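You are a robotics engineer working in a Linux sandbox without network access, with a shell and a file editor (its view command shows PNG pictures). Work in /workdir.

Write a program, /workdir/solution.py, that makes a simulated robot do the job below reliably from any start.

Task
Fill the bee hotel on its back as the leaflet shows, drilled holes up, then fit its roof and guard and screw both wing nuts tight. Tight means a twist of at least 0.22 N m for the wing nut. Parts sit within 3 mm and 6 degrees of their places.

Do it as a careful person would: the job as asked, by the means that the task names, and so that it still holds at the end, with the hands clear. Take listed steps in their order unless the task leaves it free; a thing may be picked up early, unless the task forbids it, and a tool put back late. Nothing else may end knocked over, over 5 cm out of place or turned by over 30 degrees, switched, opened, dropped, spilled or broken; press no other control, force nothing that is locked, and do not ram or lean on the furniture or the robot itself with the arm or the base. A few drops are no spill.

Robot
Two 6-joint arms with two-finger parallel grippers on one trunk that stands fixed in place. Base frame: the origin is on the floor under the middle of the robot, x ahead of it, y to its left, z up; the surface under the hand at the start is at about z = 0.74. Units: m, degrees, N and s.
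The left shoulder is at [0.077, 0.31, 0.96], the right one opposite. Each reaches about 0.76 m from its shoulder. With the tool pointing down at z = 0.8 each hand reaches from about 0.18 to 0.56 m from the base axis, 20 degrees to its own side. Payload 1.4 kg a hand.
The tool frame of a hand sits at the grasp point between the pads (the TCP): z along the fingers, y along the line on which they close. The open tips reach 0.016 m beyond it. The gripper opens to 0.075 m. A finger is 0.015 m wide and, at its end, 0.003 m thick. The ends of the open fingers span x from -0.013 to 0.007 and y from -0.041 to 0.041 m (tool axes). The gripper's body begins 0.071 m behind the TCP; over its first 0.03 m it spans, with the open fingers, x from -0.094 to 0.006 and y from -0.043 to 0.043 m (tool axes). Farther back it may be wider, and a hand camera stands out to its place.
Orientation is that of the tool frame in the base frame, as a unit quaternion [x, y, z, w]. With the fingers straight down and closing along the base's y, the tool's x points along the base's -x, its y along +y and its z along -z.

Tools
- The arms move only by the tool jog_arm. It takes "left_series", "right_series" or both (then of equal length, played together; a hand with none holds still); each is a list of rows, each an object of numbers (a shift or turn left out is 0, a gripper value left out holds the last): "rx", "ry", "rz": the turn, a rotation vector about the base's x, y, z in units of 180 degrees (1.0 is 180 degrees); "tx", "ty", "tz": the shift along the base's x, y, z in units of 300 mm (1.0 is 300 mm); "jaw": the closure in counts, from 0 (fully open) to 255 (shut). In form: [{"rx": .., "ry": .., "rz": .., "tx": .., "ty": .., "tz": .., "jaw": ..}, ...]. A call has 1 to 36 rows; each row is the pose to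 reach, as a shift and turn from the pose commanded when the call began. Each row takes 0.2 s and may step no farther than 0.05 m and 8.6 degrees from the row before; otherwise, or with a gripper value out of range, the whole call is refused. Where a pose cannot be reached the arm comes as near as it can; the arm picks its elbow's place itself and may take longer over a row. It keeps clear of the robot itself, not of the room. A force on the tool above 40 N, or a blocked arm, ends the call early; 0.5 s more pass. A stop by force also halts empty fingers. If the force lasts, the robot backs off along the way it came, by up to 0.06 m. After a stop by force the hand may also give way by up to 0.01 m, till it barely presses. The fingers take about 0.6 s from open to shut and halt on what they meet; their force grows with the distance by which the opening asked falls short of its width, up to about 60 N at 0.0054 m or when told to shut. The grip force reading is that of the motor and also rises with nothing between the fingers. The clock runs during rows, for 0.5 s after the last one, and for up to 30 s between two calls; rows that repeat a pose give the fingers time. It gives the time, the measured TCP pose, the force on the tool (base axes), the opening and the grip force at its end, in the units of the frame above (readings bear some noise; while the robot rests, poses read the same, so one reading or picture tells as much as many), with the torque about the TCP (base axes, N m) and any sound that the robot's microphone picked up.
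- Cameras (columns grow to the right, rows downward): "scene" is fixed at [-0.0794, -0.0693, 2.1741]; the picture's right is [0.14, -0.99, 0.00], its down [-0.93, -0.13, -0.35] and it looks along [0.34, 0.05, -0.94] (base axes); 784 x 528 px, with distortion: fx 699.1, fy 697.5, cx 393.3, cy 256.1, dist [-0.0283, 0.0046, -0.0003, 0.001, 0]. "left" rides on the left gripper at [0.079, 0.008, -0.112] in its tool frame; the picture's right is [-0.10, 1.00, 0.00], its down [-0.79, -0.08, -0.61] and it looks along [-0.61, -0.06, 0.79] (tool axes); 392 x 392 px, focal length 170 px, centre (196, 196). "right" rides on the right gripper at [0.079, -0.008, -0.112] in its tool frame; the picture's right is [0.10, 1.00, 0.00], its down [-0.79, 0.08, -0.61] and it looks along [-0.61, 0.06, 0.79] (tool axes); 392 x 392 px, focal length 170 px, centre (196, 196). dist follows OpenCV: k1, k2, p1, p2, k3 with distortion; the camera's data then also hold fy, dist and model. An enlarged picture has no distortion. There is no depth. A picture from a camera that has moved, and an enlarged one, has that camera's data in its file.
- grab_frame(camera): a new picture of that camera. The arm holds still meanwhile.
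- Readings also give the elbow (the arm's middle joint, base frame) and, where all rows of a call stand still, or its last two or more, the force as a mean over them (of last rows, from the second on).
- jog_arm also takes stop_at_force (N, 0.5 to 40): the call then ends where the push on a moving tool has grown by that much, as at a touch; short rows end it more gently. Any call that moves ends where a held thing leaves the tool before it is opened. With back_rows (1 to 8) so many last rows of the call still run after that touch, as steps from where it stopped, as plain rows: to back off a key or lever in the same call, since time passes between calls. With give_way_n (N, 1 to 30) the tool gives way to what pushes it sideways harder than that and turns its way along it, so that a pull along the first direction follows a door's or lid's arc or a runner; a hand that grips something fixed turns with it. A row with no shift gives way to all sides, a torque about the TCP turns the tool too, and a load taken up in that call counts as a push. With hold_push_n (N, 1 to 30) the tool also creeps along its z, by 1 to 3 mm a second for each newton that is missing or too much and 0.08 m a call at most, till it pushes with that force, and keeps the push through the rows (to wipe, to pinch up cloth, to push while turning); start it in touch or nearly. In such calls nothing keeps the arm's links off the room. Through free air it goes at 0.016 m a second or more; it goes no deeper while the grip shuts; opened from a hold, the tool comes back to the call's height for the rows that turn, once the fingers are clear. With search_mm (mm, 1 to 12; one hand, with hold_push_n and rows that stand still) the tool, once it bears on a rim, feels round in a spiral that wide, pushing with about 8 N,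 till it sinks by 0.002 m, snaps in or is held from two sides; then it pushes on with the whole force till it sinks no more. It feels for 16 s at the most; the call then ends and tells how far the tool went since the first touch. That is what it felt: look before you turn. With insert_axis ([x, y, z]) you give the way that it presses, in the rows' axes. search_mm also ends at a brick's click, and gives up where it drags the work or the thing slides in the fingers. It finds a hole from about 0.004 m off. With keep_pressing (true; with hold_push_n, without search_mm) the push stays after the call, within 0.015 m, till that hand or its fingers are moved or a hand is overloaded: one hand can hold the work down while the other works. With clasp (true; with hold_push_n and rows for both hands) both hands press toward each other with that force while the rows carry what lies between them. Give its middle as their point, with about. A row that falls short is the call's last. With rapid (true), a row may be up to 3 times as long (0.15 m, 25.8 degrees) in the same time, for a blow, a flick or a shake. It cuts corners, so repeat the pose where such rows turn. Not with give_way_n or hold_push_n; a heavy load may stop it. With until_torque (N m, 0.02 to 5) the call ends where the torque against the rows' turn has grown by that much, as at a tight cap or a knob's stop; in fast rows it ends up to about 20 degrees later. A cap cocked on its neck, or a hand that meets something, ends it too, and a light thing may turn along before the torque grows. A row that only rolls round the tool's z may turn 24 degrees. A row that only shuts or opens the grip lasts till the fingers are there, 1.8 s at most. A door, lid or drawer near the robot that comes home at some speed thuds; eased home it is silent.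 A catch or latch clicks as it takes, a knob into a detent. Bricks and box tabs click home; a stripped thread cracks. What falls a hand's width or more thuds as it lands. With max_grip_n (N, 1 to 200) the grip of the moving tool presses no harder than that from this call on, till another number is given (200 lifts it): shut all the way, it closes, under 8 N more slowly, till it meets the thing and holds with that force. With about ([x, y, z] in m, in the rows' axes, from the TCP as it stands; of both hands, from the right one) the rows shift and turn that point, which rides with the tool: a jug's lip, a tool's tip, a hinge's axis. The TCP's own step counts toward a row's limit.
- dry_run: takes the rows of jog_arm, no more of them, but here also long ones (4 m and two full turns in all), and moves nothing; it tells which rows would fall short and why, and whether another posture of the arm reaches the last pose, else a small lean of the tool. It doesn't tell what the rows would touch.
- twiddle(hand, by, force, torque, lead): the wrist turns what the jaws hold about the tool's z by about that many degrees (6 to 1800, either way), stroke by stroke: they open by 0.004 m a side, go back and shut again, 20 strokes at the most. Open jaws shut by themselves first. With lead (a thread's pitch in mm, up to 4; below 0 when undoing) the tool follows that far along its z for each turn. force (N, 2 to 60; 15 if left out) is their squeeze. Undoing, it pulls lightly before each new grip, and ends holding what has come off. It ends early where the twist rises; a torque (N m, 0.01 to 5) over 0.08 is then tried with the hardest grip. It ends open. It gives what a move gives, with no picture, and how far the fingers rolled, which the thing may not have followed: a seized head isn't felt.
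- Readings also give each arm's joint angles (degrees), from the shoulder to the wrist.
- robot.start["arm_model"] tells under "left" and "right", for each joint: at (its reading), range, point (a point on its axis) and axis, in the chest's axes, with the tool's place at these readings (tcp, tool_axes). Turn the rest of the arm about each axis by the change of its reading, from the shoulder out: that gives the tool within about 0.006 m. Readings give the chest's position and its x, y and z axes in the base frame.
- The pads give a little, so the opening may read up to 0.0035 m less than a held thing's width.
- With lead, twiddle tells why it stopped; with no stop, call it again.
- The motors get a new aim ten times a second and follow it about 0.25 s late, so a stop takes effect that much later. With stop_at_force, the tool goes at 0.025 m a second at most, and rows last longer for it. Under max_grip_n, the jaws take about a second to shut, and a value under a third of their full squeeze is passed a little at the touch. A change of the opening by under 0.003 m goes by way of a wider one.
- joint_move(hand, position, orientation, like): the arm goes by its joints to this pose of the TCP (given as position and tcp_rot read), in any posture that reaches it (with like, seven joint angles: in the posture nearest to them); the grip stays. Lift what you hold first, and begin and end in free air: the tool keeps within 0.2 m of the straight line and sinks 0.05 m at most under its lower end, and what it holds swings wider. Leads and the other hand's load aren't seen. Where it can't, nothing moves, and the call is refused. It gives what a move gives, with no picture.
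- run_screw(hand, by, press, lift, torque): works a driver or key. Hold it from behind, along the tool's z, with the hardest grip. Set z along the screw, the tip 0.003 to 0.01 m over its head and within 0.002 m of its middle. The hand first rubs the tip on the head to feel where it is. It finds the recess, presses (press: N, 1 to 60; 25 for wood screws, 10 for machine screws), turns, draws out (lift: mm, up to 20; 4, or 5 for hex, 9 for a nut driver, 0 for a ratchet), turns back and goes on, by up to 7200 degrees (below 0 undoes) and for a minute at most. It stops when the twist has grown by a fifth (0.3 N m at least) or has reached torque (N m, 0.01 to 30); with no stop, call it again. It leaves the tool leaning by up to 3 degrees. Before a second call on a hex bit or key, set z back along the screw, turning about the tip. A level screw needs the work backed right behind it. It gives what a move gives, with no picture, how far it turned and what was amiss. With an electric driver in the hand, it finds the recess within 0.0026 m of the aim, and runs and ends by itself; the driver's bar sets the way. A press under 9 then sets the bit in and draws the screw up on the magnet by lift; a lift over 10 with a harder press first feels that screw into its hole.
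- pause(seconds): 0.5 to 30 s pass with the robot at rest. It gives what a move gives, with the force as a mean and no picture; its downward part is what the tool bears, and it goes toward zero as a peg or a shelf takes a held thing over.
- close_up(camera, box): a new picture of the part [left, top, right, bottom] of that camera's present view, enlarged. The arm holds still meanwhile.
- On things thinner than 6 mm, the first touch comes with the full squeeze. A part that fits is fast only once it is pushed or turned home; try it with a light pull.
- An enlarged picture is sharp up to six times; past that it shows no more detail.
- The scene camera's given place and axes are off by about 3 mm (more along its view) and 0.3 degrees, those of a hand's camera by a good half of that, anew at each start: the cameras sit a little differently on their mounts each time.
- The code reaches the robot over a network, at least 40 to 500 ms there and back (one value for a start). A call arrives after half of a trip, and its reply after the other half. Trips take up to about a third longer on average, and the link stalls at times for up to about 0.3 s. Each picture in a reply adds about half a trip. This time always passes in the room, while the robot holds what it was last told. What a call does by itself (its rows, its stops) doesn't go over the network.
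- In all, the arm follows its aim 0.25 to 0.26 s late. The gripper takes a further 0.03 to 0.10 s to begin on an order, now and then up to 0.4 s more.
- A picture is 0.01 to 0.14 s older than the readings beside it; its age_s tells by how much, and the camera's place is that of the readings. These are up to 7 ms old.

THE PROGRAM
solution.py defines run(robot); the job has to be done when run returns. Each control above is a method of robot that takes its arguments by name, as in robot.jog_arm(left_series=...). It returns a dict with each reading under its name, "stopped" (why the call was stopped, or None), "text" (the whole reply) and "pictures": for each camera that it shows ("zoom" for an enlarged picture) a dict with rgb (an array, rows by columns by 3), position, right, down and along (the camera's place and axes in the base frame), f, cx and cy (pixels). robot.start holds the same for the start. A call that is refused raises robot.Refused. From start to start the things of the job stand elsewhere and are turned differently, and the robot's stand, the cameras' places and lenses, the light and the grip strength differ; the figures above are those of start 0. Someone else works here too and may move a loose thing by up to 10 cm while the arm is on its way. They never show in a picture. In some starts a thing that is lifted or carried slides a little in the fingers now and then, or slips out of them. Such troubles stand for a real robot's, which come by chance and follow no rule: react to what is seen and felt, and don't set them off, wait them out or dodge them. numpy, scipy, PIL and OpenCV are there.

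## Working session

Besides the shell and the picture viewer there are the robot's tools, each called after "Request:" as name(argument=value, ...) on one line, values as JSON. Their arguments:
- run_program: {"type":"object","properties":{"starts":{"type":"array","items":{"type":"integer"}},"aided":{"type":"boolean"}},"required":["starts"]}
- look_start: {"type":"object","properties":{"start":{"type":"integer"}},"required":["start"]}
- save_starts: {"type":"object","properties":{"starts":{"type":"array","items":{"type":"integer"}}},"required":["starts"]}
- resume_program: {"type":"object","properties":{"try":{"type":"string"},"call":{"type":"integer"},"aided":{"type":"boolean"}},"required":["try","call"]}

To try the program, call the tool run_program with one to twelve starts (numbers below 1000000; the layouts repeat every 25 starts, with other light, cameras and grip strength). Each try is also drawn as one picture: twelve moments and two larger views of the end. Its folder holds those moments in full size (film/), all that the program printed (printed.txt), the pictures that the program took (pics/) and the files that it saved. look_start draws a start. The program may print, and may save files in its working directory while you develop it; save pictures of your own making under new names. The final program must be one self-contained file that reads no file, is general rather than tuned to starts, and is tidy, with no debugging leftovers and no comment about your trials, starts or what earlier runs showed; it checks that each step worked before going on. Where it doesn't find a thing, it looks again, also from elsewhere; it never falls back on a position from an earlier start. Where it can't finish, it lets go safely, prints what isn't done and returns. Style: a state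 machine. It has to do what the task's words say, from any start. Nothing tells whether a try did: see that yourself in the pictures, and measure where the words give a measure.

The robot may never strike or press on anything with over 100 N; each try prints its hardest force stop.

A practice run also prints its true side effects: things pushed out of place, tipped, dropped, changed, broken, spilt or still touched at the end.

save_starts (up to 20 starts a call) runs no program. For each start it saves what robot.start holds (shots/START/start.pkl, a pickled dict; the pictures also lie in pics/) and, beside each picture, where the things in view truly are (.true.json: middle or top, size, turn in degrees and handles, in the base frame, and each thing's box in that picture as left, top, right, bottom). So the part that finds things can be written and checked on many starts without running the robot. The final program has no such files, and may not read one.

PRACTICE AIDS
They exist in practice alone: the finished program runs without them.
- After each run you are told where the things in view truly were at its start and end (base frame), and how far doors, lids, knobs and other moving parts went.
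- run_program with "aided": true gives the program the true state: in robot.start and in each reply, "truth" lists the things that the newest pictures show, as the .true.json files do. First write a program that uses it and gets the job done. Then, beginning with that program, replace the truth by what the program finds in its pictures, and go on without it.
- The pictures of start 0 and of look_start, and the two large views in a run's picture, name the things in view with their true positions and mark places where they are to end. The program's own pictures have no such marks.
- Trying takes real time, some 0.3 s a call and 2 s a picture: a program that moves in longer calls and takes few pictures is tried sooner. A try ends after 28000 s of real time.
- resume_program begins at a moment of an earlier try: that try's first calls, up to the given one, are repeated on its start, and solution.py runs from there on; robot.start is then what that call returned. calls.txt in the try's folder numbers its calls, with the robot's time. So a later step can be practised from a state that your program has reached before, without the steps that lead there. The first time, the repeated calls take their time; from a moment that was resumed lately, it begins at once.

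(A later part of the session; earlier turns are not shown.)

```bash
cd /workdir; cat src/planner.py; cat src/kinds.py
```

```text
from world import *

HOVER, LOOK_HEIGHT = 0.04, 0.011
SPARE_GAPS, RELEASE_GAP = (0.022, 0.011), 0.009
REGRIP_COST, MISFIT_COST = 9.0, 2.0
SMALL = 0.035
COMPARTMENTS = [(a * 0.055, b * 0.045, 0) for a in (-1, 1) for b in (-1, 1)]
FEET = CASE.shape.spheres[CASE.shape.spheres[:, 2] < 0.02] + (0, 0, 0.001, 0)
EAVES = placed(ROOF_PLACE.T, ROOF.shape.spheres[ROOF.shape.spheres[:, 2] < 0.02])


class Goals:
    """Poses at which a thing may be let go, with what each costs and the things that lie in its way."""

    def __init__(self, poses, costs, place=None, blockers=None):
        self.poses, self.costs, self.place = np.array(poses).reshape(-1, 4, 4), np.array(costs, float), place
        self.blockers = blockers or [[]] * len(self.costs)

    def best(self, count, bias):
        chosen = cheapest(self.costs + bias, count)
        return Goals(self.poses[chosen], self.costs[chosen], self.place, [self.blockers[k] for k in chosen])


class Transfer:
    """One pick and one release. `frame` is the thing's own frame turned by a symmetry, `hand` the tool's pose in it."""

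    def __init__(self, arm, thing, grip, frame, hand, gap, release):
        self.arm, self.thing, self.grip, self.frame, self.hand, self.gap = arm, thing, grip, frame, hand, gap
        self.release, self.cost, self.blockers = release, release.cost, list(release.blockers)

    @property
    def T(self):
        return self.thing.T @ self.frame @ self.hand


class Release:
    """Where a held thing is to be let go: in its place, or on the table when that is None."""

    def __init__(self, cost=np.inf, T=None, place=None, gap=None, blockers=()):
        self.cost, self.T, self.place, self.gap, self.blockers = cost, T, place, gap, blockers


def way_out(hands):
    """The direction in which open fingers leave a thing: upward, along their pads."""
    closing = hands[..., :3, 1]
    up = Z - closing * closing[..., 2:]
    return up / np.linalg.norm(up, axis=-1, keepdims=True).clip(1e-6)


def lean_of(hands):
    return np.degrees(np.arccos(np.clip(-hands[..., 2, 2], -1, 1)))


def stretch(q):
    """The cost of a nearly straight elbow, with which the hand is least sure."""
    return excess(-np.nan_to_num(q[..., 2]), -44, 5)


def strain(arm, hands, lift, easy_lean, most_lean):
    """What each tool pose costs the arm, which also has to reach it lifted; infinite where it can't."""
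    cost, lean = np.full(hands.shape[:-2], np.inf), lean_of(hands)
    keep = lean < most_lean
    q = arm.joints(hands[keep])
    margin = np.minimum(joint_margin(q), joint_margin(arm.joints(shifted(hands[keep], lift * Z))))
    effort = excess(-margin, -14, 7) + stretch(q) + (q[:, 5] / 150) ** 2 + (lean[keep] / easy_lean) ** 2
    cost[keep] = np.where(margin > 2.5, effort, np.inf)
    return cost


def cheapest(costs, count):
    order = np.argsort(costs, axis=None)[:count]
    return order[np.isfinite(costs.ravel()[order])]


class Planner:
    """Chooses the arm, the grip and the goal for the next move of a thing."""

    def __init__(self, world, arms):
        self.world, self.arms, self.failures = world, arms, []
        self.settled = self.covered = None

    def shun(self, hand):
        """Make poses like this one, at which a step has failed, dearer."""
        self.failures.append(hand)

    def shunned(self, hands):
        cost = np.zeros(hands.shape[:-2])
        for failed in self.failures:
            near = np.linalg.norm(hands[..., :3, 3] - failed[:3, 3], axis=-1) < 0.025
            cost += 2.0 * near * ((hands[..., :3, :3] * failed[:3, :3]).sum((-1, -2)) > 2.85)
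        return cost

    def insertions(self, thing, place):
        seat = self.world.one(CASE).T @ place.T
        others = [other for other in self.world.without(thing, *self.world.hotel()) if other.kind is not TRUNK]
        cost, blockers = self.world.crowding(shifted(seat, 0.003 * Z)[None], thing.shape.spheres, others, roomy=0.004)
        poses = [shifted(seat, height * Z) @ same for height in place.releases for same in place.turns]
        heights = np.array(place.releases)
        costs = np.repeat(cost + 60 * heights + excess(heights, place.catches[-1] - 0.0035, 0.002), len(place.turns))
        return Goals(poses, costs, place, blockers * len(poses))

    def rests(self, arm, thing):
        """Ways to set a thing down: upright, or if need be lying with its top toward the arm."""
        kind, poses, costs = thing.kind, [], []
        tilts = (0, -12, 12, -22, 22) if kind is NUT else (0,)
        standing = [(turn(X, tilt), range(0, 360, 15), REGRIP_COST + abs(tilt) / 15) for tilt in tilts]
        lying = [(R @ same, None, 2.5 * REGRIP_COST) for R, _, _ in kind.postures[1:] for same in (UPRIGHT, turn(Z, 180))]
        for postures in (standing, lying):
            radius = max((np.linalg.norm(((kind.shape.corners - kind.shape.middle) @ R.T)[:, :2], axis=1).max()
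                          for R, _, _ in postures), default=0)
            for spot, spot_cost in self.world.spots(arm, thing, min(radius, SMALL), 6 if radius < SMALL else 40) if postures else ():
                for R, yaws, cost in postures:
                    facing = heading(ARM_BASE[arm.side] - spot) - heading(R[:, 2])
                    for yaw in yaws or facing + np.arange(-45, 46, 15):
                        poses.append(kind.resting(turn(Z, yaw) @ R, *spot))
                        costs.append(cost + spot_cost)
        goals = Goals(poses, costs)
        if poses and kind.shape.radius > 1.5 * SMALL:
            others = self.world.without(thing)
            room = gaps(shifted(goals.poses, 0.003 * Z), kind.shape.spheres, others + self.world.reserved)
            room[:, :len(others)] += FAR_OFF * np.array([other.kind in GROUND for other in others]) * (room[:, :len(others)] > 0)
            goals.costs += np.where(room.min(1) > 0.006, REGRIP_COST + excess(-room.min(1), -0.02, 0.008), np.inf)
        return goals

    def pick_costs(self, arm, thing):
        """The tool poses for each grip, symmetry and skew, and what each costs before looking at the room."""
        kind = thing.kind
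        hands = thing.T @ kind.symmetries[:, None] @ np.array([grip.skewed for grip in kind.grips])[:, None]
        costs = strain(arm, hands, 0.03, 35, 80) + (SKEWS / 9) ** 2 + (SKEWS != 0) + self.shunned(hands)
        return hands, costs + np.array([grip.cost for grip in kind.grips])[:, None, None]

    def roof_costs(self, poses):
        """For each pose of the case, the strain of bringing the roof there; it is too large to be set down on the way."""
        best = np.full(len(poses), 30.0 * len(self.world.loose(ROOF)))
        for roof in self.world.loose(ROOF):
            for arm in self.arms:
                picks = self.pick_costs(arm, roof)[1].min((1, 2))
                usable = cheapest(picks, 60)
                hands = poses[:, None] @ ROOF_PLACE.T @ np.array([grip.T for grip in ROOF.grips])[usable]
                costs = picks[usable] + strain(arm, hands, ROOF_PLACE.entry + LOOK_HEIGHT + 0.015, 15, 30)
                best = np.minimum(best, costs.min(1, initial=np.inf))
        return best

    def overhang(self, poses, spheres):
        """How far the spheres reach over the table's front edge at each pose."""
        return TABLE_FRONT - carried(inv(self.world.one(BENCH).T) @ poses, spheres[:, :3])[..., 0].min(-1)

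    def footing(self, poses, outline):
        """What the room costs the case at each pose, and the small things that would first have to go.

        The outline has to keep clear of the large things."""
        others = self.world.without(*self.world.hotel())
        large = [other for other in others if other.kind in (*GROUND, LEAFLET, ROOF, GUARD)]
        small = [other for other in others if other not in large and other.kind not in FIXED]
        costs, blockers = [], []
        for part in np.array_split(poses, len(poses) // 100 + 1) if len(poses) else ():
            firm, soft = gaps(part, outline, large).min(1), gaps(part, FEET, small, 0.05)
            costs += list(np.where(firm > 0.004, excess(-firm, -0.02, 0.009), np.inf)
                          + np.where(soft < 0.015, 6.0, excess(-soft, -0.05, 0.025)).sum(1))
            blockers += [[small[k] for k in np.flatnonzero(row)] for row in soft < 0.015]
        return np.array(costs), blockers

    def site_goals(self, poses):
        """How well the case would stand at the poses for the rest of the job."""
        def farthest(side, points):
            return np.linalg.norm(carried(poses, points)[..., :2] - ARM_BASE[side][:2], axis=-1).max(-1)

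        cost = excess(farthest("left", COMPARTMENTS), 0.46, 0.04) + excess(farthest("right", COMPARTMENTS), 0.48, 0.06)
        cost += excess(farthest("right", [(0, 0.125, 0)]), 0.47, 0.04)
        for stud in (vec(STUD_X, 0, 0), vec(-STUD_X, 0, 0)):
            cost += excess(np.minimum(*(farthest(side, [stud]) for side in ARM_BASE)), 0.43, 0.015)
        cost += excess(self.overhang(poses, FEET), -0.025, 0.012) + excess(self.overhang(poses, EAVES), -0.005, 0.02)
        room, blockers = self.footing(poses, np.vstack([FEET, EAVES]))
        roof = np.concatenate([self.roof_costs(part) for part in np.array_split(poses, len(poses) // 100 + 1)])
        return Goals(poses, cost + room + roof, None, blockers)

    def sites(self):
        """The best poses for the case in the lane between the tray and the parts board."""
        case, bench = self.world.one(CASE), self.world.one(BENCH)
        lane = [(x, y, 0) for x in np.arange(-0.11, 0.03, 0.015) for y in np.arange(-0.345, -0.23, 0.015)]
        turns = np.array([turn(Z, heading(bench.T[:, 0]) + yaw) for yaw in range(0, 360, 30)])
        poses = np.array([pose(R, (*point[:2], TABLE)) for R in turns for point in apply(bench.T, lane)])
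        return self.site_goals(poses).best(60, 1 - poses[:, :3, 0] @ case.T[:3, 0])

    def refuges(self):
        """Free poses near the case that keep it off the balls in `covered`, where something has to be got at."""
        case, steps = self.world.one(CASE), np.arange(-0.16, 0.161, 0.016)
        poses = np.array([pose(turn(Z, heading(case.T[:, 0]) + yaw), (*(case.T[:2, 3] + (x, y)), TABLE))
                          for x in steps for y in steps for yaw in (0, -30, 30, -60, 60)])
        beyond = np.abs((self.covered[:, :3] - poses[:, None, :3, 3]) @ poses[:, :3, :3]) - CASE.shape.half
        poses = poses[(beyond.max(2) > self.covered[:, 3]).all(1) & (self.overhang(poses, FEET) < -0.01)]
        room, blockers = self.footing(poses, FEET)
        return Goals(poses, room, None, blockers).best(60, 30 * np.linalg.norm(poses[:, :3, 3] - case.T[:3, 3], axis=1))

    def better_sites(self):
        """The sites to which the case should be moved; None if it may stay, which holds until it is found elsewhere.

        A tilted case has something under its raised side."""
        case = self.world.one(CASE)
        if case.tilted:
            sole = placed(case.T, FEET * (1, 1, 0, 0))
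            self.covered = sole[sole[:, 2] > TABLE + 0.6 * (sole[:, 2].max() - TABLE)] + (0, 0, 0, 0.01)
        if self.covered is not None:
            return self.refuges()
        if self.settled is None or norm(difference(case.T, self.settled) * np.repeat([1, 0.1], 3)) > 0.02:
            sites, bother = self.sites(), 4 if self.world.hotel() == [case] else 15
            if sites.costs.min(initial=np.inf) + bother < self.site_goals(case.T[None]).costs[0]:
                return sites
            self.settled = case.T
        return None

    def goal_strain(self, arm, goals, hand):
        """The cost of each goal for a thing held with the tool at `hand` in its frame, before looking at the room."""
        hands = goals.poses @ hand
        costs = goals.costs + self.shunned(hands)
        if arm.load is not None:
            costs += (3 - (hands[:, :3, :3] * arm.T[:3, :3]).sum((1, 2))) / 8
            costs += 0 if goals.place is None else MISFIT_COST * arm.load.misfits
        if goals.place is None:
            return costs + strain(arm, hands, HOVER, 35, 70)
        return costs + strain(arm, hands, goals.place.entry + LOOK_HEIGHT, 15, 33)

    def release(self, arm, thing, hand, width, options):
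        """The best of the goals for a thing held with the tool at `hand` in its frame."""
        best = Release()
        others = self.world.without(*self.world.hotel()) if thing.kind is CASE else self.world.without(thing)
        for goals in options:
            costs = self.goal_strain(arm, goals, hand)
            chosen = cheapest(costs, 100)
            if len(chosen) and costs[chosen[0]] < best.cost:
                gap = min(width + (RELEASE_GAP if goals.place else SPARE_GAPS[0]), FULL_GAP)
                crowding, blockers = self.world.crowding(goals.poses[chosen] @ hand, arm.spheres(gap), others,
                                                         roomy=0.005 if goals.place else ROOMY)
                if arm.load is not None:
                    crowding[[bool(goals.blockers[k] + row) for k, row in zip(chosen, blockers)]] = np.inf
                k = np.argmin(costs[chosen] + crowding)
                if costs[chosen[k]] + crowding[k] < best.cost:
                    best = Release(costs[chosen[k]] + crowding[k], goals.poses[chosen[k]], goals.place, gap,
                                   goals.blockers[chosen[k]] + blockers[k])
        return best

    def transfer(self, arm, thing, options, limit):
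        """The cheapest pick and release by this arm, if there is one under the limit."""
        kind, best = thing.kind, None
        hands, picks = self.pick_costs(arm, thing)
        bounds = picks.min((1, 2))
        for k in np.flatnonzero(bounds < limit):
            bounds[k] += min(self.goal_strain(arm, goals, kind.grips[k].T).min(initial=np.inf) for goals in options)
        for k in np.argsort(bounds):
            if bounds[k] >= limit:
                break
            grip, chosen = kind.grips[k], cheapest(picks[k], 60)
            release = self.release(arm, thing, grip.T, grip.width, options)
            for gap in sorted({min(grip.width + spare, FULL_GAP) for spare in SPARE_GAPS}, reverse=True):
                if release.cost + picks[k].min() >= limit:
                    break
                crowding, blockers = self.world.crowding(hands[k].reshape(-1, 4, 4)[chosen], arm.spheres(gap), self.world.without(), thing)
                costs = picks[k].ravel()[chosen] + crowding + release.cost
                j = np.argmin(costs)
                if costs[j] < limit:
                    same, skew = divmod(chosen[j], len(SKEWS))
                    best = Transfer(arm, thing, grip, kind.symmetries[same], grip.skewed[skew], gap, release)
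                    best.cost = limit = costs[j]
                    best.blockers += blockers[j]
        return best

    def options(self, arm, thing, place, sites):
        """The goals for a thing: its place, if that is due, and spots on the table; for the case, its sites."""
        if thing.kind is CASE:
            return [sites]
        return ([self.insertions(thing, place)] if place else []) + [self.rests(arm, thing)]

    def best(self, things, place=None, sites=None):
        """The cheapest transfer of any of the things, by either arm."""
        best = None
        pairs = [(norm((thing.middle - ARM_BASE[arm.side])[:2]), thing, arm) for thing in things for arm in self.arms]
        pairs = sorted((entry for entry in pairs if entry[0] < 0.79), key=lambda entry: abs(entry[0] - 0.35))
        for direct in (True, False) if place else (False,):
            for _, thing, arm in pairs:
                limit = best.cost if best else 200.0
                if direct or limit > REGRIP_COST + 2:
                    options = [self.insertions(thing, place)] if direct else self.options(arm, thing, None, sites)
                    best = self.transfer(arm, thing, options, limit) or best
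        return best
from things import *

UPRIGHT, LYING, ON_EDGE = np.eye(3), turn(Y, 90), turn(X, 90)
END_OVER_END = pose(turn(Y, 180), LENGTH * Z)
HALF_TURN = range(0, 180, 12)
SKEWS = vec(0, -7, 7, -14, 14, -21, 21, -28, 28)


class Grip:
    """A pinch at a point of a thing, which lies `beyond` the TCP. The fingers slant from its axis toward `way`.

    T is the hand's pose in the thing's frame. Shut from a skewed pose, the pads turn the thing to match."""

    def __init__(self, width, point, way, slant, beyond=0.008, cost=0.0, frame=np.eye(4)):
        R, point = tool_axes(way, slant), vec(*point)
        T = pose(R, point - beyond * R[:, 2])
        self.skewed = frame @ np.array([turned(T, turn(cross(R[:, 1], Z), skew), point) for skew in SKEWS])
        self.T, self.width, self.cost = self.skewed[0], width, cost


def top_grips(widths, frames=(np.eye(4),)):
    """Pinches near the top of a filling, for its width across each way."""
    return [Grip(width, (0, 0, LENGTH - depth), way, slant, beyond, cost + 40 * (width - min(widths.values())), frame)
            for way, width in widths.items() for frame in frames for slant in range(-90, 91, 5)
            for depth, beyond, cost in ((0.004, 0.008, 0.4), (0.008, 0.011, 0.8), (0.018, 0.0105, 0.2), (0.018, 0.006, 0.0))]


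def divider_grips():
    return [Grip(0.0078, (x, 0, LENGTH - depth), 0, slant, cost=cost + abs(x) * 50)
            for x in (-0.04, -0.02, -0.012, 0.012, 0.02, 0.04) for slant in range(-30, 31, 10) for depth, cost in ((0.011, 0), (0.005, 0.5))]


def case_grips():
    spots = [(0.0157, (x, b * 0.0662), 0) for x in (-0.04, -0.014, 0.014, 0.04) for b in (-1, 1)]
    spots += [(0.0159, (a * 0.077, y), 90) for y in (-0.03, 0.03) for a in (-1, 1)]
    return [Grip(width, (*point, RIM - depth), way + back, slant, cost=cost + 30 * min(map(abs, point)))
            for width, point, way in spots for back in (0, 180) for slant in range(-20, 41, 10)
            for depth, cost in ((0.014, 0), (0.004, 4))]


def roof_grips():
    grips = []
    for a in (-1, 1):
        along = unit([a * ROOF_FOOT, -ROOF_APEX, 0])
        ridge = vec(0, ROOF_APEX + ROOF_BOARD / abs(along[0]) / 2, ROOF_TOP - 0.011)
        grips += [Grip(ROOF_BOARD, ridge + away * along, heading(along) + back, slant, cost=40 * away)
                  for away in (0.025, 0.04, 0.055) for back in (0, 180) for slant in range(-30, 51, 10)]
    return grips


def nut_grips():
    hub = [Grip(0.0144, (0, 0, 0.011), 0, slant) for slant in range(-60, 61, 10)]
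    wings = [Grip(0.0354, (0, 0, 0.0135), 90, way * slant, 0.0125, 2.0) for way in (-1, 1) for slant in range(50, 141, 5)]
    return hub + wings


class Kind:
    """A sort of thing. A posture is a way in which it rests, the turns about the vertical that look different,
    and the height of its outline. The tint is its redness and yellowness beside the table's."""

    def __init__(self, name, shape, postures, tint=None, grips=(), turns=1, reversible=False, weight=0.0, squeeze=20):
        self.name, self.shape, self.postures, self.tint = name, shape, postures, tint
        self.grips, self.weight, self.squeeze = grips, weight, squeeze
        self.symmetries = np.array([pose(turn(Z, 360 * k / turns)) @ flip for k in range(turns)
                                    for flip in (np.eye(4), END_OVER_END)[:1 + reversible]])

    def resting(self, R, x, y, support):
        """Its pose when it rests, turned by R, with its middle over (x, y)."""
        middle = R @ self.shape.middle
        return pose(R, vec(x - middle[0], y - middle[1], support - (self.shape.corners @ R[2]).min()))


def round_postures(radius):
    return [(UPRIGHT, [0], LENGTH), (LYING, HALF_TURN, 1.2 * radius)]


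BOTH_ENDS = (np.eye(4), END_OVER_END)
DIVIDER_POSTURES = [(UPRIGHT, range(0, 180, 3), LENGTH)]
TRUNK, WRIST = Kind("trunk", trunk_shape(), []), Kind("wrist", wrist_shape(), [])
COUNTER = Kind("counter", counter_shape(), [])
BENCH = Kind("tray", tray_shape(), [(UPRIGHT, np.arange(-6, 6.1, 0.75), 0.004)])
BOARD = Kind("parts board", board_shape(), [(UPRIGHT, np.arange(-15, 15.1, 1.5), 0.008)])
LEAFLET = Kind("leaflet", leaflet_shape(), [(UPRIGHT, np.arange(-25, 25.1, 1), 0.003)], (-0.1, -0.1))
CASE = Kind("case", case_shape(), [(UPRIGHT, range(0, 180, 6), RIM)], (0.1, -0.02), case_grips(), weight=5.4, squeeze=60)
LONG_DIVIDER = Kind("long divider", divider_shape(0.0735, True), DIVIDER_POSTURES, None, divider_grips(), 2, weight=0.3, squeeze=55)
SHORT_DIVIDER = Kind("short divider", divider_shape(0.0625, False), DIVIDER_POSTURES, None, divider_grips(), 2, weight=0.3, squeeze=55)
CANE = Kind("bamboo cane", pipe_shape(0.009, 0.0054), round_postures(0.009), (0.01, 0.2), top_grips({0: 0.018}), 24, True)
TUBE = Kind("nesting tube", pipe_shape(0.012, 0.0089), round_postures(0.012), (0.08, 0.07), top_grips({0: 0.024}), 24, True)
BLOCK = Kind("drilled block", block_shape(), [(UPRIGHT, HALF_TURN, LENGTH), (LYING, HALF_TURN, 0.029), (ON_EDGE, HALF_TURN, 0.051)],
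             None, top_grips({0: 0.0508, 90: 0.0288}, BOTH_ENDS), 2, weight=0.4, squeeze=35)
LOG = Kind("birch log", log_shape(), round_postures(0.025), None, top_grips({0: 0.05}, BOTH_ENDS), 24, weight=0.6, squeeze=35)
ROOF = Kind("roof", roof_shape(), [(UPRIGHT, range(0, 360, 4), ROOF_TOP)], (-0.3, 0.0), roof_grips(), weight=2.0, squeeze=55)
GUARD = Kind("guard", guard_shape(), [(UPRIGHT, range(0, 180, 4), GUARD_PLATE)], (-0.3, 0.0),
             [Grip(0.0112, (0, 0, 0.018), 0, slant) for slant in range(-20, 31, 10)], 2, weight=0.5, squeeze=35)
NUT = Kind("wing nut", nut_shape(), [(UPRIGHT, HALF_TURN, 0.014), (turn(X, 107), range(0, 360, 15), 0.009)], (0.03, 0.25),
           nut_grips(), 2)
GROUND, FIXED, DRILLED = (BENCH, BOARD), (TRUNK, COUNTER, BENCH, BOARD, LEAFLET), (BLOCK, LOG)
DIVIDERS, PIPES = (LONG_DIVIDER, SHORT_DIVIDER), (CANE, TUBE)


class Place:
    """Where a part belongs, in the case's frame, and how far aside it may be and still go in. On its way down it may
    catch on the case at the levels in `catches`. It may be let go at any of the heights in `releases` above its place."""

    def __init__(self, kind, point, play, catches, releases=(0.0, 0.009, 0.0165, 0.019), yaws=(0,)):
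        self.kind, self.T, self.play, self.releases = kind, pose(turn(Z, yaws[0]), point), play, releases
        self.catches = np.subtract(catches, point[2])
        self.entry = self.catches[0]
        self.turns = np.array([pose(turn(Z, yaw - yaws[0])) @ same for yaw in yaws for same in kind.symmetries])


ROOF_PLACE = Place(ROOF, (0, 0.0838, 0), 0.0009, [RIM - TONGUE_FOOT - 0.001, LUG_TOP - TONGUE_FOOT - 0.001], [0])
PLACES = [Place(LONG_DIVIDER, (0, 0, FLOOR), 0.0007, [STUD_TOP - 0.002, RIM], [0]),
          Place(SHORT_DIVIDER, (0, 0, FLOOR), 0.0007, [RIM], [0], [90]),
          *(Place(CANE, (*peg, FLOOR), 0.0023, [RIM, PEG_TOP]) for peg in CANE_PEGS),
          *(Place(TUBE, (*peg, FLOOR), 0.0022, [RIM, PEG_TOP]) for peg in TUBE_PEGS),
          *(Place(BLOCK, (x, -0.031, FLOOR), 0.0012, [RIM, SEPARATOR_TOP]) for x in (0.0196, 0.0534)),
          Place(LOG, (-0.0365, 0.031, FLOOR), 0.002, [RIM]),
          ROOF_PLACE,
          Place(GUARD, (0, 0, RIM), 0.0007, [STUD_TOP], [0]),
          *(Place(NUT, (a * STUD_X, 0, RIM + GUARD_PLATE), 0.0008, [STUD_TOP], [0.006], range(0, 180, 15)) for a in (1, -1))]
```

```bash
cd /workdir; cat src/find.py; cat exp/devrun.py
```

```text
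from plan import *

FIELD = (vec(0.17, -0.74), vec(0.87, 0.74))
LEVEL_STEP = TRAY - TABLE
VIEW_SLACK = 0.0015


class Thing(Body):
    """One of the things on the table, where it was last seen. A fitted part has its seat in the case's frame."""

    def __init__(self, kind, T, quality=1.0):
        super().__init__(kind.shape, T)
        self.kind, self.quality, self.seat = kind, quality, None

    @property
    def support(self):
        """The height at which a piece of the hotel rests."""
        return TABLE if self.seat is None else TABLE + self.seat[2, 3]

    @property
    def tilted(self):
        return self.T[2, 2] < math.cos(math.radians(2.5))


@functools.lru_cache(None)
def outline(kind, posture):
    """What shows from above at a posture's level, from the middle: its sides (points and directions) and its faces."""
    R, _, level = kind.postures[posture]
    T = kind.resting(R, 0, 0, 0)
    eye = apply(inv(T), 50 * Z)
    points, tangents = kind.shape.edges(eye)
    keep = (kind.shape.entry(eye, points, -0.0003) >= 1) & (np.abs(tangents @ R[2]) < 0.5)
    points, tangents = apply(T, points[keep]), tangents[keep] @ R.T
    keep = np.abs(points[:, 2] - level) < 0.0095
    points, angles = points[keep], np.degrees(np.arctan2(tangents[keep, 1], tangents[keep, 0]))
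    lengthwise = np.abs(wrap(angles, 180)) < 45
    sides = [lengthwise, ~lengthwise]
    if kind.shape.radius < 0.05:
        sides = [side & (way * points[:, 1 - k] > 0) for k, side in enumerate(sides) for way in (-1, 1)]
    steps = np.linspace(-kind.shape.radius, kind.shape.radius, 45)
    grid = np.stack([*(a.ravel() for a in np.meshgrid(steps, steps)), np.full(len(steps) ** 2, max(level - 0.004, 0.001))], 1)
    grid = grid[(Body(kind.shape, T).distance(grid) < 0) & (np.linalg.norm(grid[:, None] - points, axis=2).min(1) < 0.02)]
    return [(some(points[side], 80), some(angles[side], 80)) for side in sides if side.any()], some(grid, 40)


def best_views(views, body, others, count):
    """The sharpest pictures of a body, each from a place of its own."""
    probes = apply(body.T, some(body.shape.points, 20))
    ranked = []
    for view in views:
        sight = body.middle - view.eye
        uv = view.project(probes)
        inside = ((uv > 0) & (uv < view.size)).all(1).mean()
        if inside > 0.2:
            ranked.append((inside ** 3 * math.sqrt(view.f) * -sight[2] / norm(sight) ** 3, view))
    ranked = sorted(ranked, key=lambda entry: -entry[0])[:4 * count]
    ranked = sorted(((worth * view.shows(probes, others).mean() ** 2, view) for worth, view in ranked), key=lambda entry: -entry[0])
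    chosen = []
    for worth, view in ranked:
        if worth > 0.2 / count * ranked[0][0] and all(norm(view.eye - other.eye) > 0.02 for other in chosen):
            chosen.append(view)
    return chosen[:count]


def overlap(a, b, depth=0.003):
    """Whether two bodies take the same room."""
    apart = norm(a.middle - b.middle)
    if apart > a.shape.radius + b.shape.radius:
        return False
    if a.shape is b.shape and apart < 1.5 * a.shape.half.min():
        return True
    return any(other.distance(np.vstack([apply(one.T, one.shape.points), one.middle])).min() < -depth
               for one, other in ((a, b), (b, a)))


def leanings(kind, T):
    """Poses near T in which a filling is propped up on something."""
    body = Body(kind.shape, T)
    if kind in DRILLED:
        top = vec(*body.middle[:2], body.corners[:, 2].max())
        return [turned(T, turn(turn(Z, way) @ X, 13), top) for way in range(0, 360, 60)]
    if kind in PIPES and abs(T[2, 2]) < 0.5:
        return [kind.resting(turn(cross(T[:3, 2], Z), pitch) @ T[:3, :3], *body.middle[:2], TABLE)
                for pitch in (-42, -22, 22, 42)]
    return []


def has_room(thing, others):
    return not any(overlap(thing, other) for other in others if other.kind not in GROUND)


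def tint_seen(views, thing, others):
    """How far the thing's surface shows the tint of its kind; glints count little."""
    shares = []
    for view in views:
        points = apply(thing.T, visible_edges(view, thing, others)[0])
        if len(points) > 4:
            u, v = np.clip(view.project(thing.middle + 0.75 * (points - thing.middle)), 0, view.size - 1).astype(int).T
            weights = np.where(view.tone[v, u].min(1) > 0.76, 0.3, 1.0)
            shares.append(np.average(tint_share(view.tone[v, u], thing.kind.tint), weights=weights))
    return (np.mean(shares) + max(shares)) / 2 if shares else 0.0


class Finder:
    """Finds things in a set of pictures: outlines laid on plans suggest places, edge fits confirm them."""

    def __init__(self, views, low=FIELD[0], high=FIELD[1], cell=0.0015):
        self.views, self.low, self.high, self.cell, self.plans = views, low, high, cell, {}

    def plan(self, z):
        step = round((z - TABLE - 0.002) / LEVEL_STEP)
        if step not in self.plans:
            self.plans[step] = Plan(self.views, TABLE + 0.002 + step * LEVEL_STEP, self.low, self.high, self.cell)
        return self.plans[step]

    def open_ground(self, plan, kind, support, known):
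        """1 where the thing's middle may be when it rests at this height, else 0."""
        ground = np.ones(plan.x.shape, np.float32)
        inside = -ground
        for case in (thing for thing in known if thing.kind is CASE and support > TRAY):
            plan.blank(ground, case)
            return 1 - ground
        for thing in known:
            if thing.kind is CASE and kind is BENCH:
                ground[plan.y < thing.middle[1] + CASE.shape.half[1]] = 0
            if thing.kind not in GROUND:
                plan.blank(ground, thing)
                continue
            x, y = (np.float32(a * plan.x[:, :1] + c) + np.float32(b * plan.y[:1]) for a, b, _, c in inv(thing.T)[:2])
            inside = np.maximum(inside, np.minimum(TRAY_HALF[0] - np.abs(x), TRAY_HALF[1] - np.abs(y)))
            if thing.kind is BENCH:
                front, left = {LEAFLET: (0.2, 0.1), BOARD: (TABLE_FRONT + 0.17, -0.45)}.get(kind, (TABLE_FRONT, TABLE_LEFT))
                ground[(x < front - 0.005) | (y > left - 0.02) | (y < TABLE_RIGHT + 0.02)] = 0
        return ground * (inside > -0.6 * kind.shape.radius if support == TRAY else inside < 0.3 * kind.shape.radius)

    def suggestions(self, kind, known, count, supports=(TABLE, TRAY)):
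        """For each posture the poses at which the outline is met best, on all its sides."""
        found = []
        for posture, (R, yaws, level) in enumerate(kind.postures):
            sides, faces = outline(kind, posture)
            here = []
            for support in supports if kind.shape.radius < 0.15 else (TABLE,):
                plan = self.plan(support + level)
                along = functools.lru_cache(None)(plan.along)
                tint = None if kind.tint is None else plan.tinted(kind.tint)
                best, which = np.full(plan.x.shape, -1, np.float32), np.zeros(plan.x.shape, np.float32)
                for yaw in yaws:
                    spin = turn(Z, yaw).T
                    scores = [plan.mean_over([along(round((a + yaw) / 12) * 12 % 180) for a in angles], points @ spin)
                              for points, angles in sides]
                    score = (sum(scores) / len(scores) + functools.reduce(np.minimum, scores)) / 2
                    if tint is not None:
                        score += 0.5 * plan.mean_over([tint] * len(faces), faces @ spin)
                    which[score > best] = yaw
                    best = np.maximum(best, score)
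                best *= self.open_ground(plan, kind, support, known)
                here += [(score, kind.resting(turn(Z, which[at]) @ R, *plan.place(at)[:2], support))
                         for score, at in peaks(best, max(0.008, 0.07 * kind.shape.radius) / self.cell, count) if score > 0]
            found += sorted(here, key=lambda entry: -entry[0])[:count]
        return found

    def confirm(self, kind, T, known, thorough=False):
        """The thing as the sharpest pictures show it near this pose: flat on what is under it, or else tilted.

        Being thorough means trying a nut at every turn, and a filling leaning every way."""
        guess = Body(kind.shape, T)
        solid = [thing for thing in known if thing.kind not in GROUND]
        fixed = kind in (BENCH, BOARD, LEAFLET)
        views = best_views(self.views, guess, solid, 8 if fixed else 4)
        if not views:
            return Thing(kind, T, 0.0)
        reach = min(0.008, 0.2 * kind.shape.radius)
        top = vec(*guess.middle[:2], guess.corners[:, 2].max())

        def fitted(start, up, tilt):
            prior = spread(0.008, up, tilt, 8, pivot=top - T[:3, 3])
            fit = fit_edges(views, kind.shape, start, prior, reach, solid, slack=VIEW_SLACK)
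            return fit_edges(views, kind.shape, start, prior, reach, solid, fit.T, VIEW_SLACK) if fit.quality > 0.4 else fit

        spins = range(0, 180 if T[2, 2] > 0.9 else 360, 20) if thorough and kind is NUT else [0]
        best = max((fitted(turned(T, turn(Z, spin), top), 0.0007, 0.3) for spin in spins), key=lambda fit: fit.quality)
        if not fixed and best.quality > 0.3 - 0.1 * thorough and len(views) > 1:
            starts = [best.T] + (leanings(kind, best.T) if thorough else [])
            tilted = max((fitted(start, 0.004, 6) for start in starts), key=lambda fit: fit.quality)
            if tilted.quality > best.quality + 0.06:
                best = tilted
        thing = Thing(kind, best.T, best.quality * min(1.0, best.seen / 0.5) - 0.12 * (len(views) == 1))
        if kind.tint is not None and kind.shape.radius < 0.05:
            thing.quality += 0.6 * (min(tint_seen(views, thing, solid), 0.8) - 0.7)
        return thing

    def sole(self, kind, known, count=5):
        """The best match for a large thing of which there is just one."""
        found = [(score, self.confirm(kind, T, known)) for score, T in self.suggestions(kind, known, count)]
        return max(found, key=lambda entry: entry[0] + entry[1].quality, default=(0, None))[1]

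    def again(self, thing, known, hotel=()):
        """The best match for a thing that was seen near here before. A piece of the hotel takes the others along."""
        def confirmed(T, thorough):
            riders = [Thing(part.kind, T @ inv(thing.T) @ part.T) for part in hotel if part is not thing]
            return self.confirm(thing.kind, T, known + riders, thorough)

        found = [confirmed(thing.T, False)]
        if found[0].quality < 0.72:
            for _, T in self.suggestions(thing.kind, known, 3, (thing.support,) if hotel else (TABLE, TRAY)):
                reversed_ = hotel and T[:3, 0] @ thing.T[:3, 0] < 0
                found.append(confirmed(T @ pose(turn(Z, 180)) if reversed_ else T, True))
        return max(found, key=lambda match: match.quality)

    def small(self, wanted, known, supports=(TABLE, TRAY)):
        """Up to the wanted number of each kind. Clear matches come first and then hide the doubtful ones."""
        found = []
        for least, more in ((0.74, 3), (0.64, 6), (0.54, 10))[:3 if TABLE in supports else 2]:
            candidates = []
            for kind, count in wanted.items():
                missing = count - sum(thing.kind is kind for thing in found)
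                tried = []
                suggested = self.suggestions(kind, known + found, 2 * missing + more, supports) if missing else ()
                for _, T in sorted(suggested, key=lambda entry: -entry[0]):
                    guess = Body(kind.shape, T)
                    if not any(norm((guess.middle - other.middle)[:2]) < 0.005 and T[2, 2] == other.T[2, 2]
                               and abs(T[2, 3] - other.T[2, 3]) < 0.012 for other in tried):
                        tried.append(guess)
                        candidates.append(self.confirm(kind, T, known + found, more > 3 and len(tried) <= missing + 3))
            for thing in sorted(candidates, key=lambda thing: -thing.quality):
                if (thing.quality > least and sum(other.kind is thing.kind for other in found) < wanted[thing.kind]
                        and has_room(thing, known + found)):
                    found.append(thing)
        return found

    def specks(self, known):
        """Places on the table where something shows besides the known things, the plainest first."""
        plan = Plan(self.views, TRAY + 0.002, self.low, self.high, self.cell, [thing for thing in known if thing.kind not in GROUND])
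        ground = np.maximum(*(self.open_ground(plan, NUT, support, known) for support in (TABLE, TRAY)))
        return [plan.place(at) + 0.007 * Z for score, at in peaks(plan.detail() * ground, 0.04 / self.cell, 40) if score > 0.35]
# development wrapper: logs, overlays, state pickles, resume
import os; os.environ['OMP_NUM_THREADS']='1'; os.environ['OPENBLAS_NUM_THREADS']='1'
import sys; sys.path[:0]=['/workdir/src','/workdir/exp']
import pickle,time,glob,fcntl,traceback,functools
import job as J, scout as S, handle as H, kinds as K, arm as A, find as F, planner as P, fit as FT
from job import *
from rec import Rec,calls
cv2.setNumThreads(1); np.set_printoptions(precision=1,suppress=True,linewidth=200)
KINDS={k.name:k for k in vars(K).values() if isinstance(k,Kind)}
OBJ={('kind',n):k for n,k in KINDS.items()}; OBJ.update({('shape',n):k.shape for n,k in KINDS.items()}); OBJ.update({('place',i):p for i,p in enumerate(PLACES)})
IDS={id(o):k for k,o in OBJ.items()}
class Pk(pickle.Pickler):
    def persistent_id(s,o): return ('robot',0) if o is G.robot else IDS.get(id(o))
class Up(pickle.Unpickler):
    def persistent_load(s,k): return G.robot if k[0]=='robot' else OBJ[tuple(k)]
class G: robot=None; log=None; job=None; view=None; base=0; pics=True; fits=[]
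def mm(d): return np.round(d*np.repeat([1000,57.3],3),1)
def log(*a): print(*a,file=G.log,flush=True)
def clock(): return max(a.reply['clock'] for a in G.job.crew.arms)
def ncall(): return G.base+G.robot.n
def draw(v,bodies,others=(),scale=1.5,col=(0,255,255)):
    im=cv2.resize(v.rgb,None,fx=scale,fy=scale,interpolation=cv2.INTER_CUBIC)
    for b in bodies:
        try: Pt,_,_=visible_edges(v,b,[o for o in others if o is not b])
        except Exception: continue
        for u in v.project(apply(b.T,Pt)): cv2.circle(im,(int((u[0]+.5)*scale*16-8),int((u[1]+.5)*scale*16-8)),12,col,-1,cv2.LINE_AA,4)
    return im
def snap(tag,v,bodies,others=()):
    if G.pics: cv2.imwrite('ov/%04d_%s.jpg'%(ncall(),tag),draw(v,bodies,others)[...,::-1],[1,88])
def where(t): return '%s (%.3f %.3f %.3f) yaw %.0f tilt %.0f'%(t.kind.name,*t.middle,heading(t.T[:,0]),angle_between(t.T[:3,2],Z))
def wrap_(cls,name):
    def deco(f):
        orig=getattr(cls,name); setattr(cls,name,lambda *a,**k:f(orig,*a,**k))
    return deco
@wrap_(Arm,'view')
def _(o,s,d): G.view=o(s,d); return G.view
def _fit(*a,**k): f=FT.fit_edges(*a,**k); G.fits.append(f); G.fits=G.fits[-80:]; return f
S.fit_edges=_fit
@wrap_(Scout,'glance')
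def _(o,s,arm,t):
    T=t.T; r=o(s,arm,t); f=G.fits[-1]; log('    glance',ncall(),'q%.2f'%f.quality,mm(difference(f.T,T))); snap('glance',G.view,[f],s.world.solids(t)); return r
@wrap_(Scout,'hotel_in')
def _(o,s,*a): f=o(s,*a); G.fits.append(f); return f
@wrap_(Scout,'see_hotel')
def _(o,s,arm):
    t=s.world.landmark(); T=t.T; r=o(s,arm); f=G.fits[-1]; G.hotel='hotel %d q%.2f %s'%(ncall(),f.quality,mm(difference(f.T,T)))
    if not arm.load or not r: log('    '+G.hotel)
    snap('hotel',G.view,[f],s.world.solids(t)+arm.held()); return r
@wrap_(Scout,'see_load')
def _(o,s,arm,beside=()):
    T=arm.load.gripped; G.fits=[]; r=o(s,arm,beside); b=arm.held()[0]; rel=G.job.release; e=''; ff=min(G.fits,key=lambda f:norm(difference(f.T,b.T)))
    for v in beside: snap('side',v,[b],s.world.solids()+[arm.body])
    if rel is not None and rel.place:
        c=s.world.one(CASE).T; foot=b.middle-b.T[:3,2]*np.sign(b.T[2,2])*b.shape.half[2]; want=apply(rel.place.T,b.shape.middle*(1,1,0))
        e='foot %s'%((apply(inv(c),foot)-want)*1000)
    log('   ',getattr(G,'hotel',''),'%s q%.2f'%('both' if beside else 'load',ff.quality),mm(difference(arm.load.T,T)),'SLID' if r else '',e); G.hotel=''; snap('load',G.view,[b],s.world.solids()); return r
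@wrap_(Scout,'side_views')
def _(o,s,arm):
    n=ncall(); G.fits=[]; r=o(s,arm); c=s.world.landmark()
    if G.fits: f=G.fits[-1]; log('    side q%.2f'%f.quality,mm(difference(f.T,c.T)),'across %.2f'%abs(unit(G.view.eye-arm.T[:3,3])@arm.T[:3,1]))
    else: log('    side NONE')
    return r
@wrap_(Scout,'see_part')
def _(o,s,arm,t,*a):
    f=o(s,arm,t,*a); log('    part',ncall(),'q%.2f'%f.quality,mm(difference(f.T,t.T))); snap('part',G.view,[f],s.world.solids(t)); return f
@wrap_(Finder,'again')
def _(o,s,t,*a):
    f=o(s,t,*a); log('    again',ncall(),'q%.2f'%f.quality,len(s.views),mm(np.r_[f.middle-t.middle,difference(f.T,t.T)[3:]]))
    for k,v in enumerate(s.views[:3] if len(s.views)<9 else []): snap('again%d'%k,v,[f])
    return f
@wrap_(Scout,'add')
def _(o,s,finder,w,*a):
    before=list(s.world.things); t0=time.process_time(); o(s,finder,w,*a)
    log('    found',', '.join('%s(%.3f %.3f t%.0f q%.2f)'%(t.kind.name.split()[-1],*t.middle[:2],angle_between(t.T[:3,2],Z),t.quality) for t in s.world.things if t not in before or t.kind in FIXED[2:] and len(finder.views)>9),'missing',{k.name:n for k,n in s.world.missing(w).items()},'%.0fs'%(time.process_time()-t0))
    if G.pics:
        p=finder.plan(TRAY+.03); im=np.clip((p.colour.astype(np.float32)**2-.02)*300,0,255).astype(np.uint8)
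        for t in s.world.known():
            for u in ((apply(t.T,t.shape.points)[:,:2]-p.low)/p.cell).astype(int): cv2.circle(im,(int(u[1]),int(u[0])),0,(0,255,255))
        cv2.imwrite('ov/%04d_plan.jpg'%ncall(),im[::-1,::-1,::-1])
_cal=S.calibrate
def cal(f):
    r=_cal(f)
    if len({x.arm for x in f})>1: log('    calib',r[1],*[(a.side,a.offsets,a.shift*1000) for a in G.job.crew.arms])
    return r
S.calibrate=cal
@wrap_(Job,'plan')
def _(o,s,things):
    t0=time.process_time(); t=o(s,things)
    if t is None: log('    plan NONE')
    elif s.state is State.INSPECT or t.thing is not s.thing:
        rel=t.release; log('    plan',t.arm.side[0],where(t.thing),'r%.2f lean %.0f skew %.0f gap %.0f ->'%(norm((t.thing.middle-ARM_BASE[t.arm.side])[:2]),lean_of(t.T),math.degrees(norm(difference(t.hand,t.grip.T)[3:])),t.gap*1e3),'place' if rel.place else 'spot (%.2f %.2f) yaw %.0f tilt %.0f'%(*rel.T[:2,3],heading(rel.T[:,0]),angle_between(rel.T[:3,2],Z)),'lean %.0f cost %.1f %.1fs'%(lean_of(rel.T@t.grip.T),t.cost,time.process_time()-t0))
    return t
@wrap_(Handler,'grasp')
def _(o,s,t):
    e=mm(difference(t.arm.T,t.T))
    try: o(s,t)
    finally: log('    grasp',ncall(),e,'gap %.1f of %.1f'%(t.arm.gap*1e3,t.grip.width*1e3),'sag',t.arm.sag)
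@wrap_(Handler,'lower')
def _(o,s,arm,place,line,top,goal):
    G.trace=[]; G.line=(line,goal)
    try: r=o(s,arm,place,line,top,goal)
    finally: G.line=None
    log('    lower',ncall(),'goal %.0f'%(goal*1e3),'ok' if r else 'STUCK',' '.join(G.trace)); return r
G.line=None
for nm in ('glide','wiggle'):
    def mk(nm):
        def f(o,s,*a,**k):
            o(s,*a,**k)
            if G.line:
                line,goal=G.line; c=G.job.world.one(CASE).T; b=s.load.thing.shape; pt=np.r_[b.middle[:2],b.middle[2]-b.half[2]*np.sign((s.T@s.load.T)[2,2])]
                d=c[:3,:3].T@(apply(s.T@s.load.T,pt)-apply(line(goal)@s.load.T,pt))*1000; G.trace.append('%s(%.1f %.1f %.0f)'%('w' if nm=='wiggle' else '',d[0],d[1],d[2]+goal*1000))
        return f
    wrap_(Arm,nm)(mk(nm))
@wrap_(Handler,'tighten')
def _(o,s,arm):
    q=arm.q[5]; n=ncall(); G.tw=[]; r=o(s,arm); log('    tighten',n,r,'q6 %.0f -> %.0f'%(q,arm.q[5]),' '.join(G.tw)); G.tw=None; return r
G.tw=None
@wrap_(Arm,'push')
def _(o,s,f,t=0.0):
    o(s,f,t)
    if G.tw is not None and t: G.tw.append('%.2f'%(MIRROR[s.side]*(s.aim-s.sag-s.q)[5]*STIFFNESS[5]))
@wrap_(Arm,'read')
def _(o,s,r):
    o(s,r)
    if G.log and r is not G.robot.start:
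        for l in r['text'].split('\n'):
            if any(w in l for w in ('sound','heard','stopped','out of reach')): log('      !',ncall(),l[:170])
@wrap_(Job,'setback')
def _(o,s,t): log('  SETBACK',ncall(),type(t).__name__,t); return o(s,t)
@wrap_(Finder,'sole')
def _(o,s,*a): hold_lock(s); return o(s,*a)
G.lock=None
def hold_lock(finder):
    if len(finder.views)>9 and G.lock is None: G.lock=open('/tmp/lock%d'%(os.getpid()%2),'w'); fcntl.flock(G.lock,fcntl.LOCK_EX)
class Stop(Exception): pass
def load_state(name,n):
    return Up(open('/workdir/runs/%s/st/%04d.pkl'%(name,n),'rb')).load()
def upgrade(j):
    j.crew.__dict__.setdefault('helper',None); j.planner.__dict__.setdefault('covered',None)
    if j.world.one(BENCH) and not j.world.one(COUNTER): j.world.things.append(Thing(COUNTER,levelled(j.world.one(BENCH).T,TABLE)))
def main(robot,resume=None,stop=None,edit=None):
    G.robot=Rec(robot); G.log=open('log.txt','w'); os.makedirs('ov',exist_ok=True); os.makedirs('st',exist_ok=True)
    if resume: G.job=load_state(*resume); G.base=resume[1]; upgrade(G.job)
    else: G.job=Job(G.robot)
    if edit: edit(G.job)
    last=[None]
    def enter(name):
        def f(o,s):
            if G.lock: G.lock.close(); G.lock=None
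            if last[0]!=ncall(): last[0]=ncall(); Pk(open('st/%04d.pkl'%ncall(),'wb')).dump(s)
            if name!='choose' or True: log('%s %d t%.0f cpu%.0f #%d'%(name.upper(),ncall(),clock(),time.process_time(),len(PLACES)-len(s.places)))
            if stop and stop(s) or os.path.exists('/workdir/STOP') or os.path.exists('STOP'): raise Stop
            return o(s)
        return f
    for st in State:
        if st is not State.END: wrap_(Job,st.name.lower())(enter(st.name.lower()))
    try: G.job.run()
    except Stop: print('stopped')
    except Exception: log(traceback.format_exc()); print(traceback.format_exc()[-500:])
```

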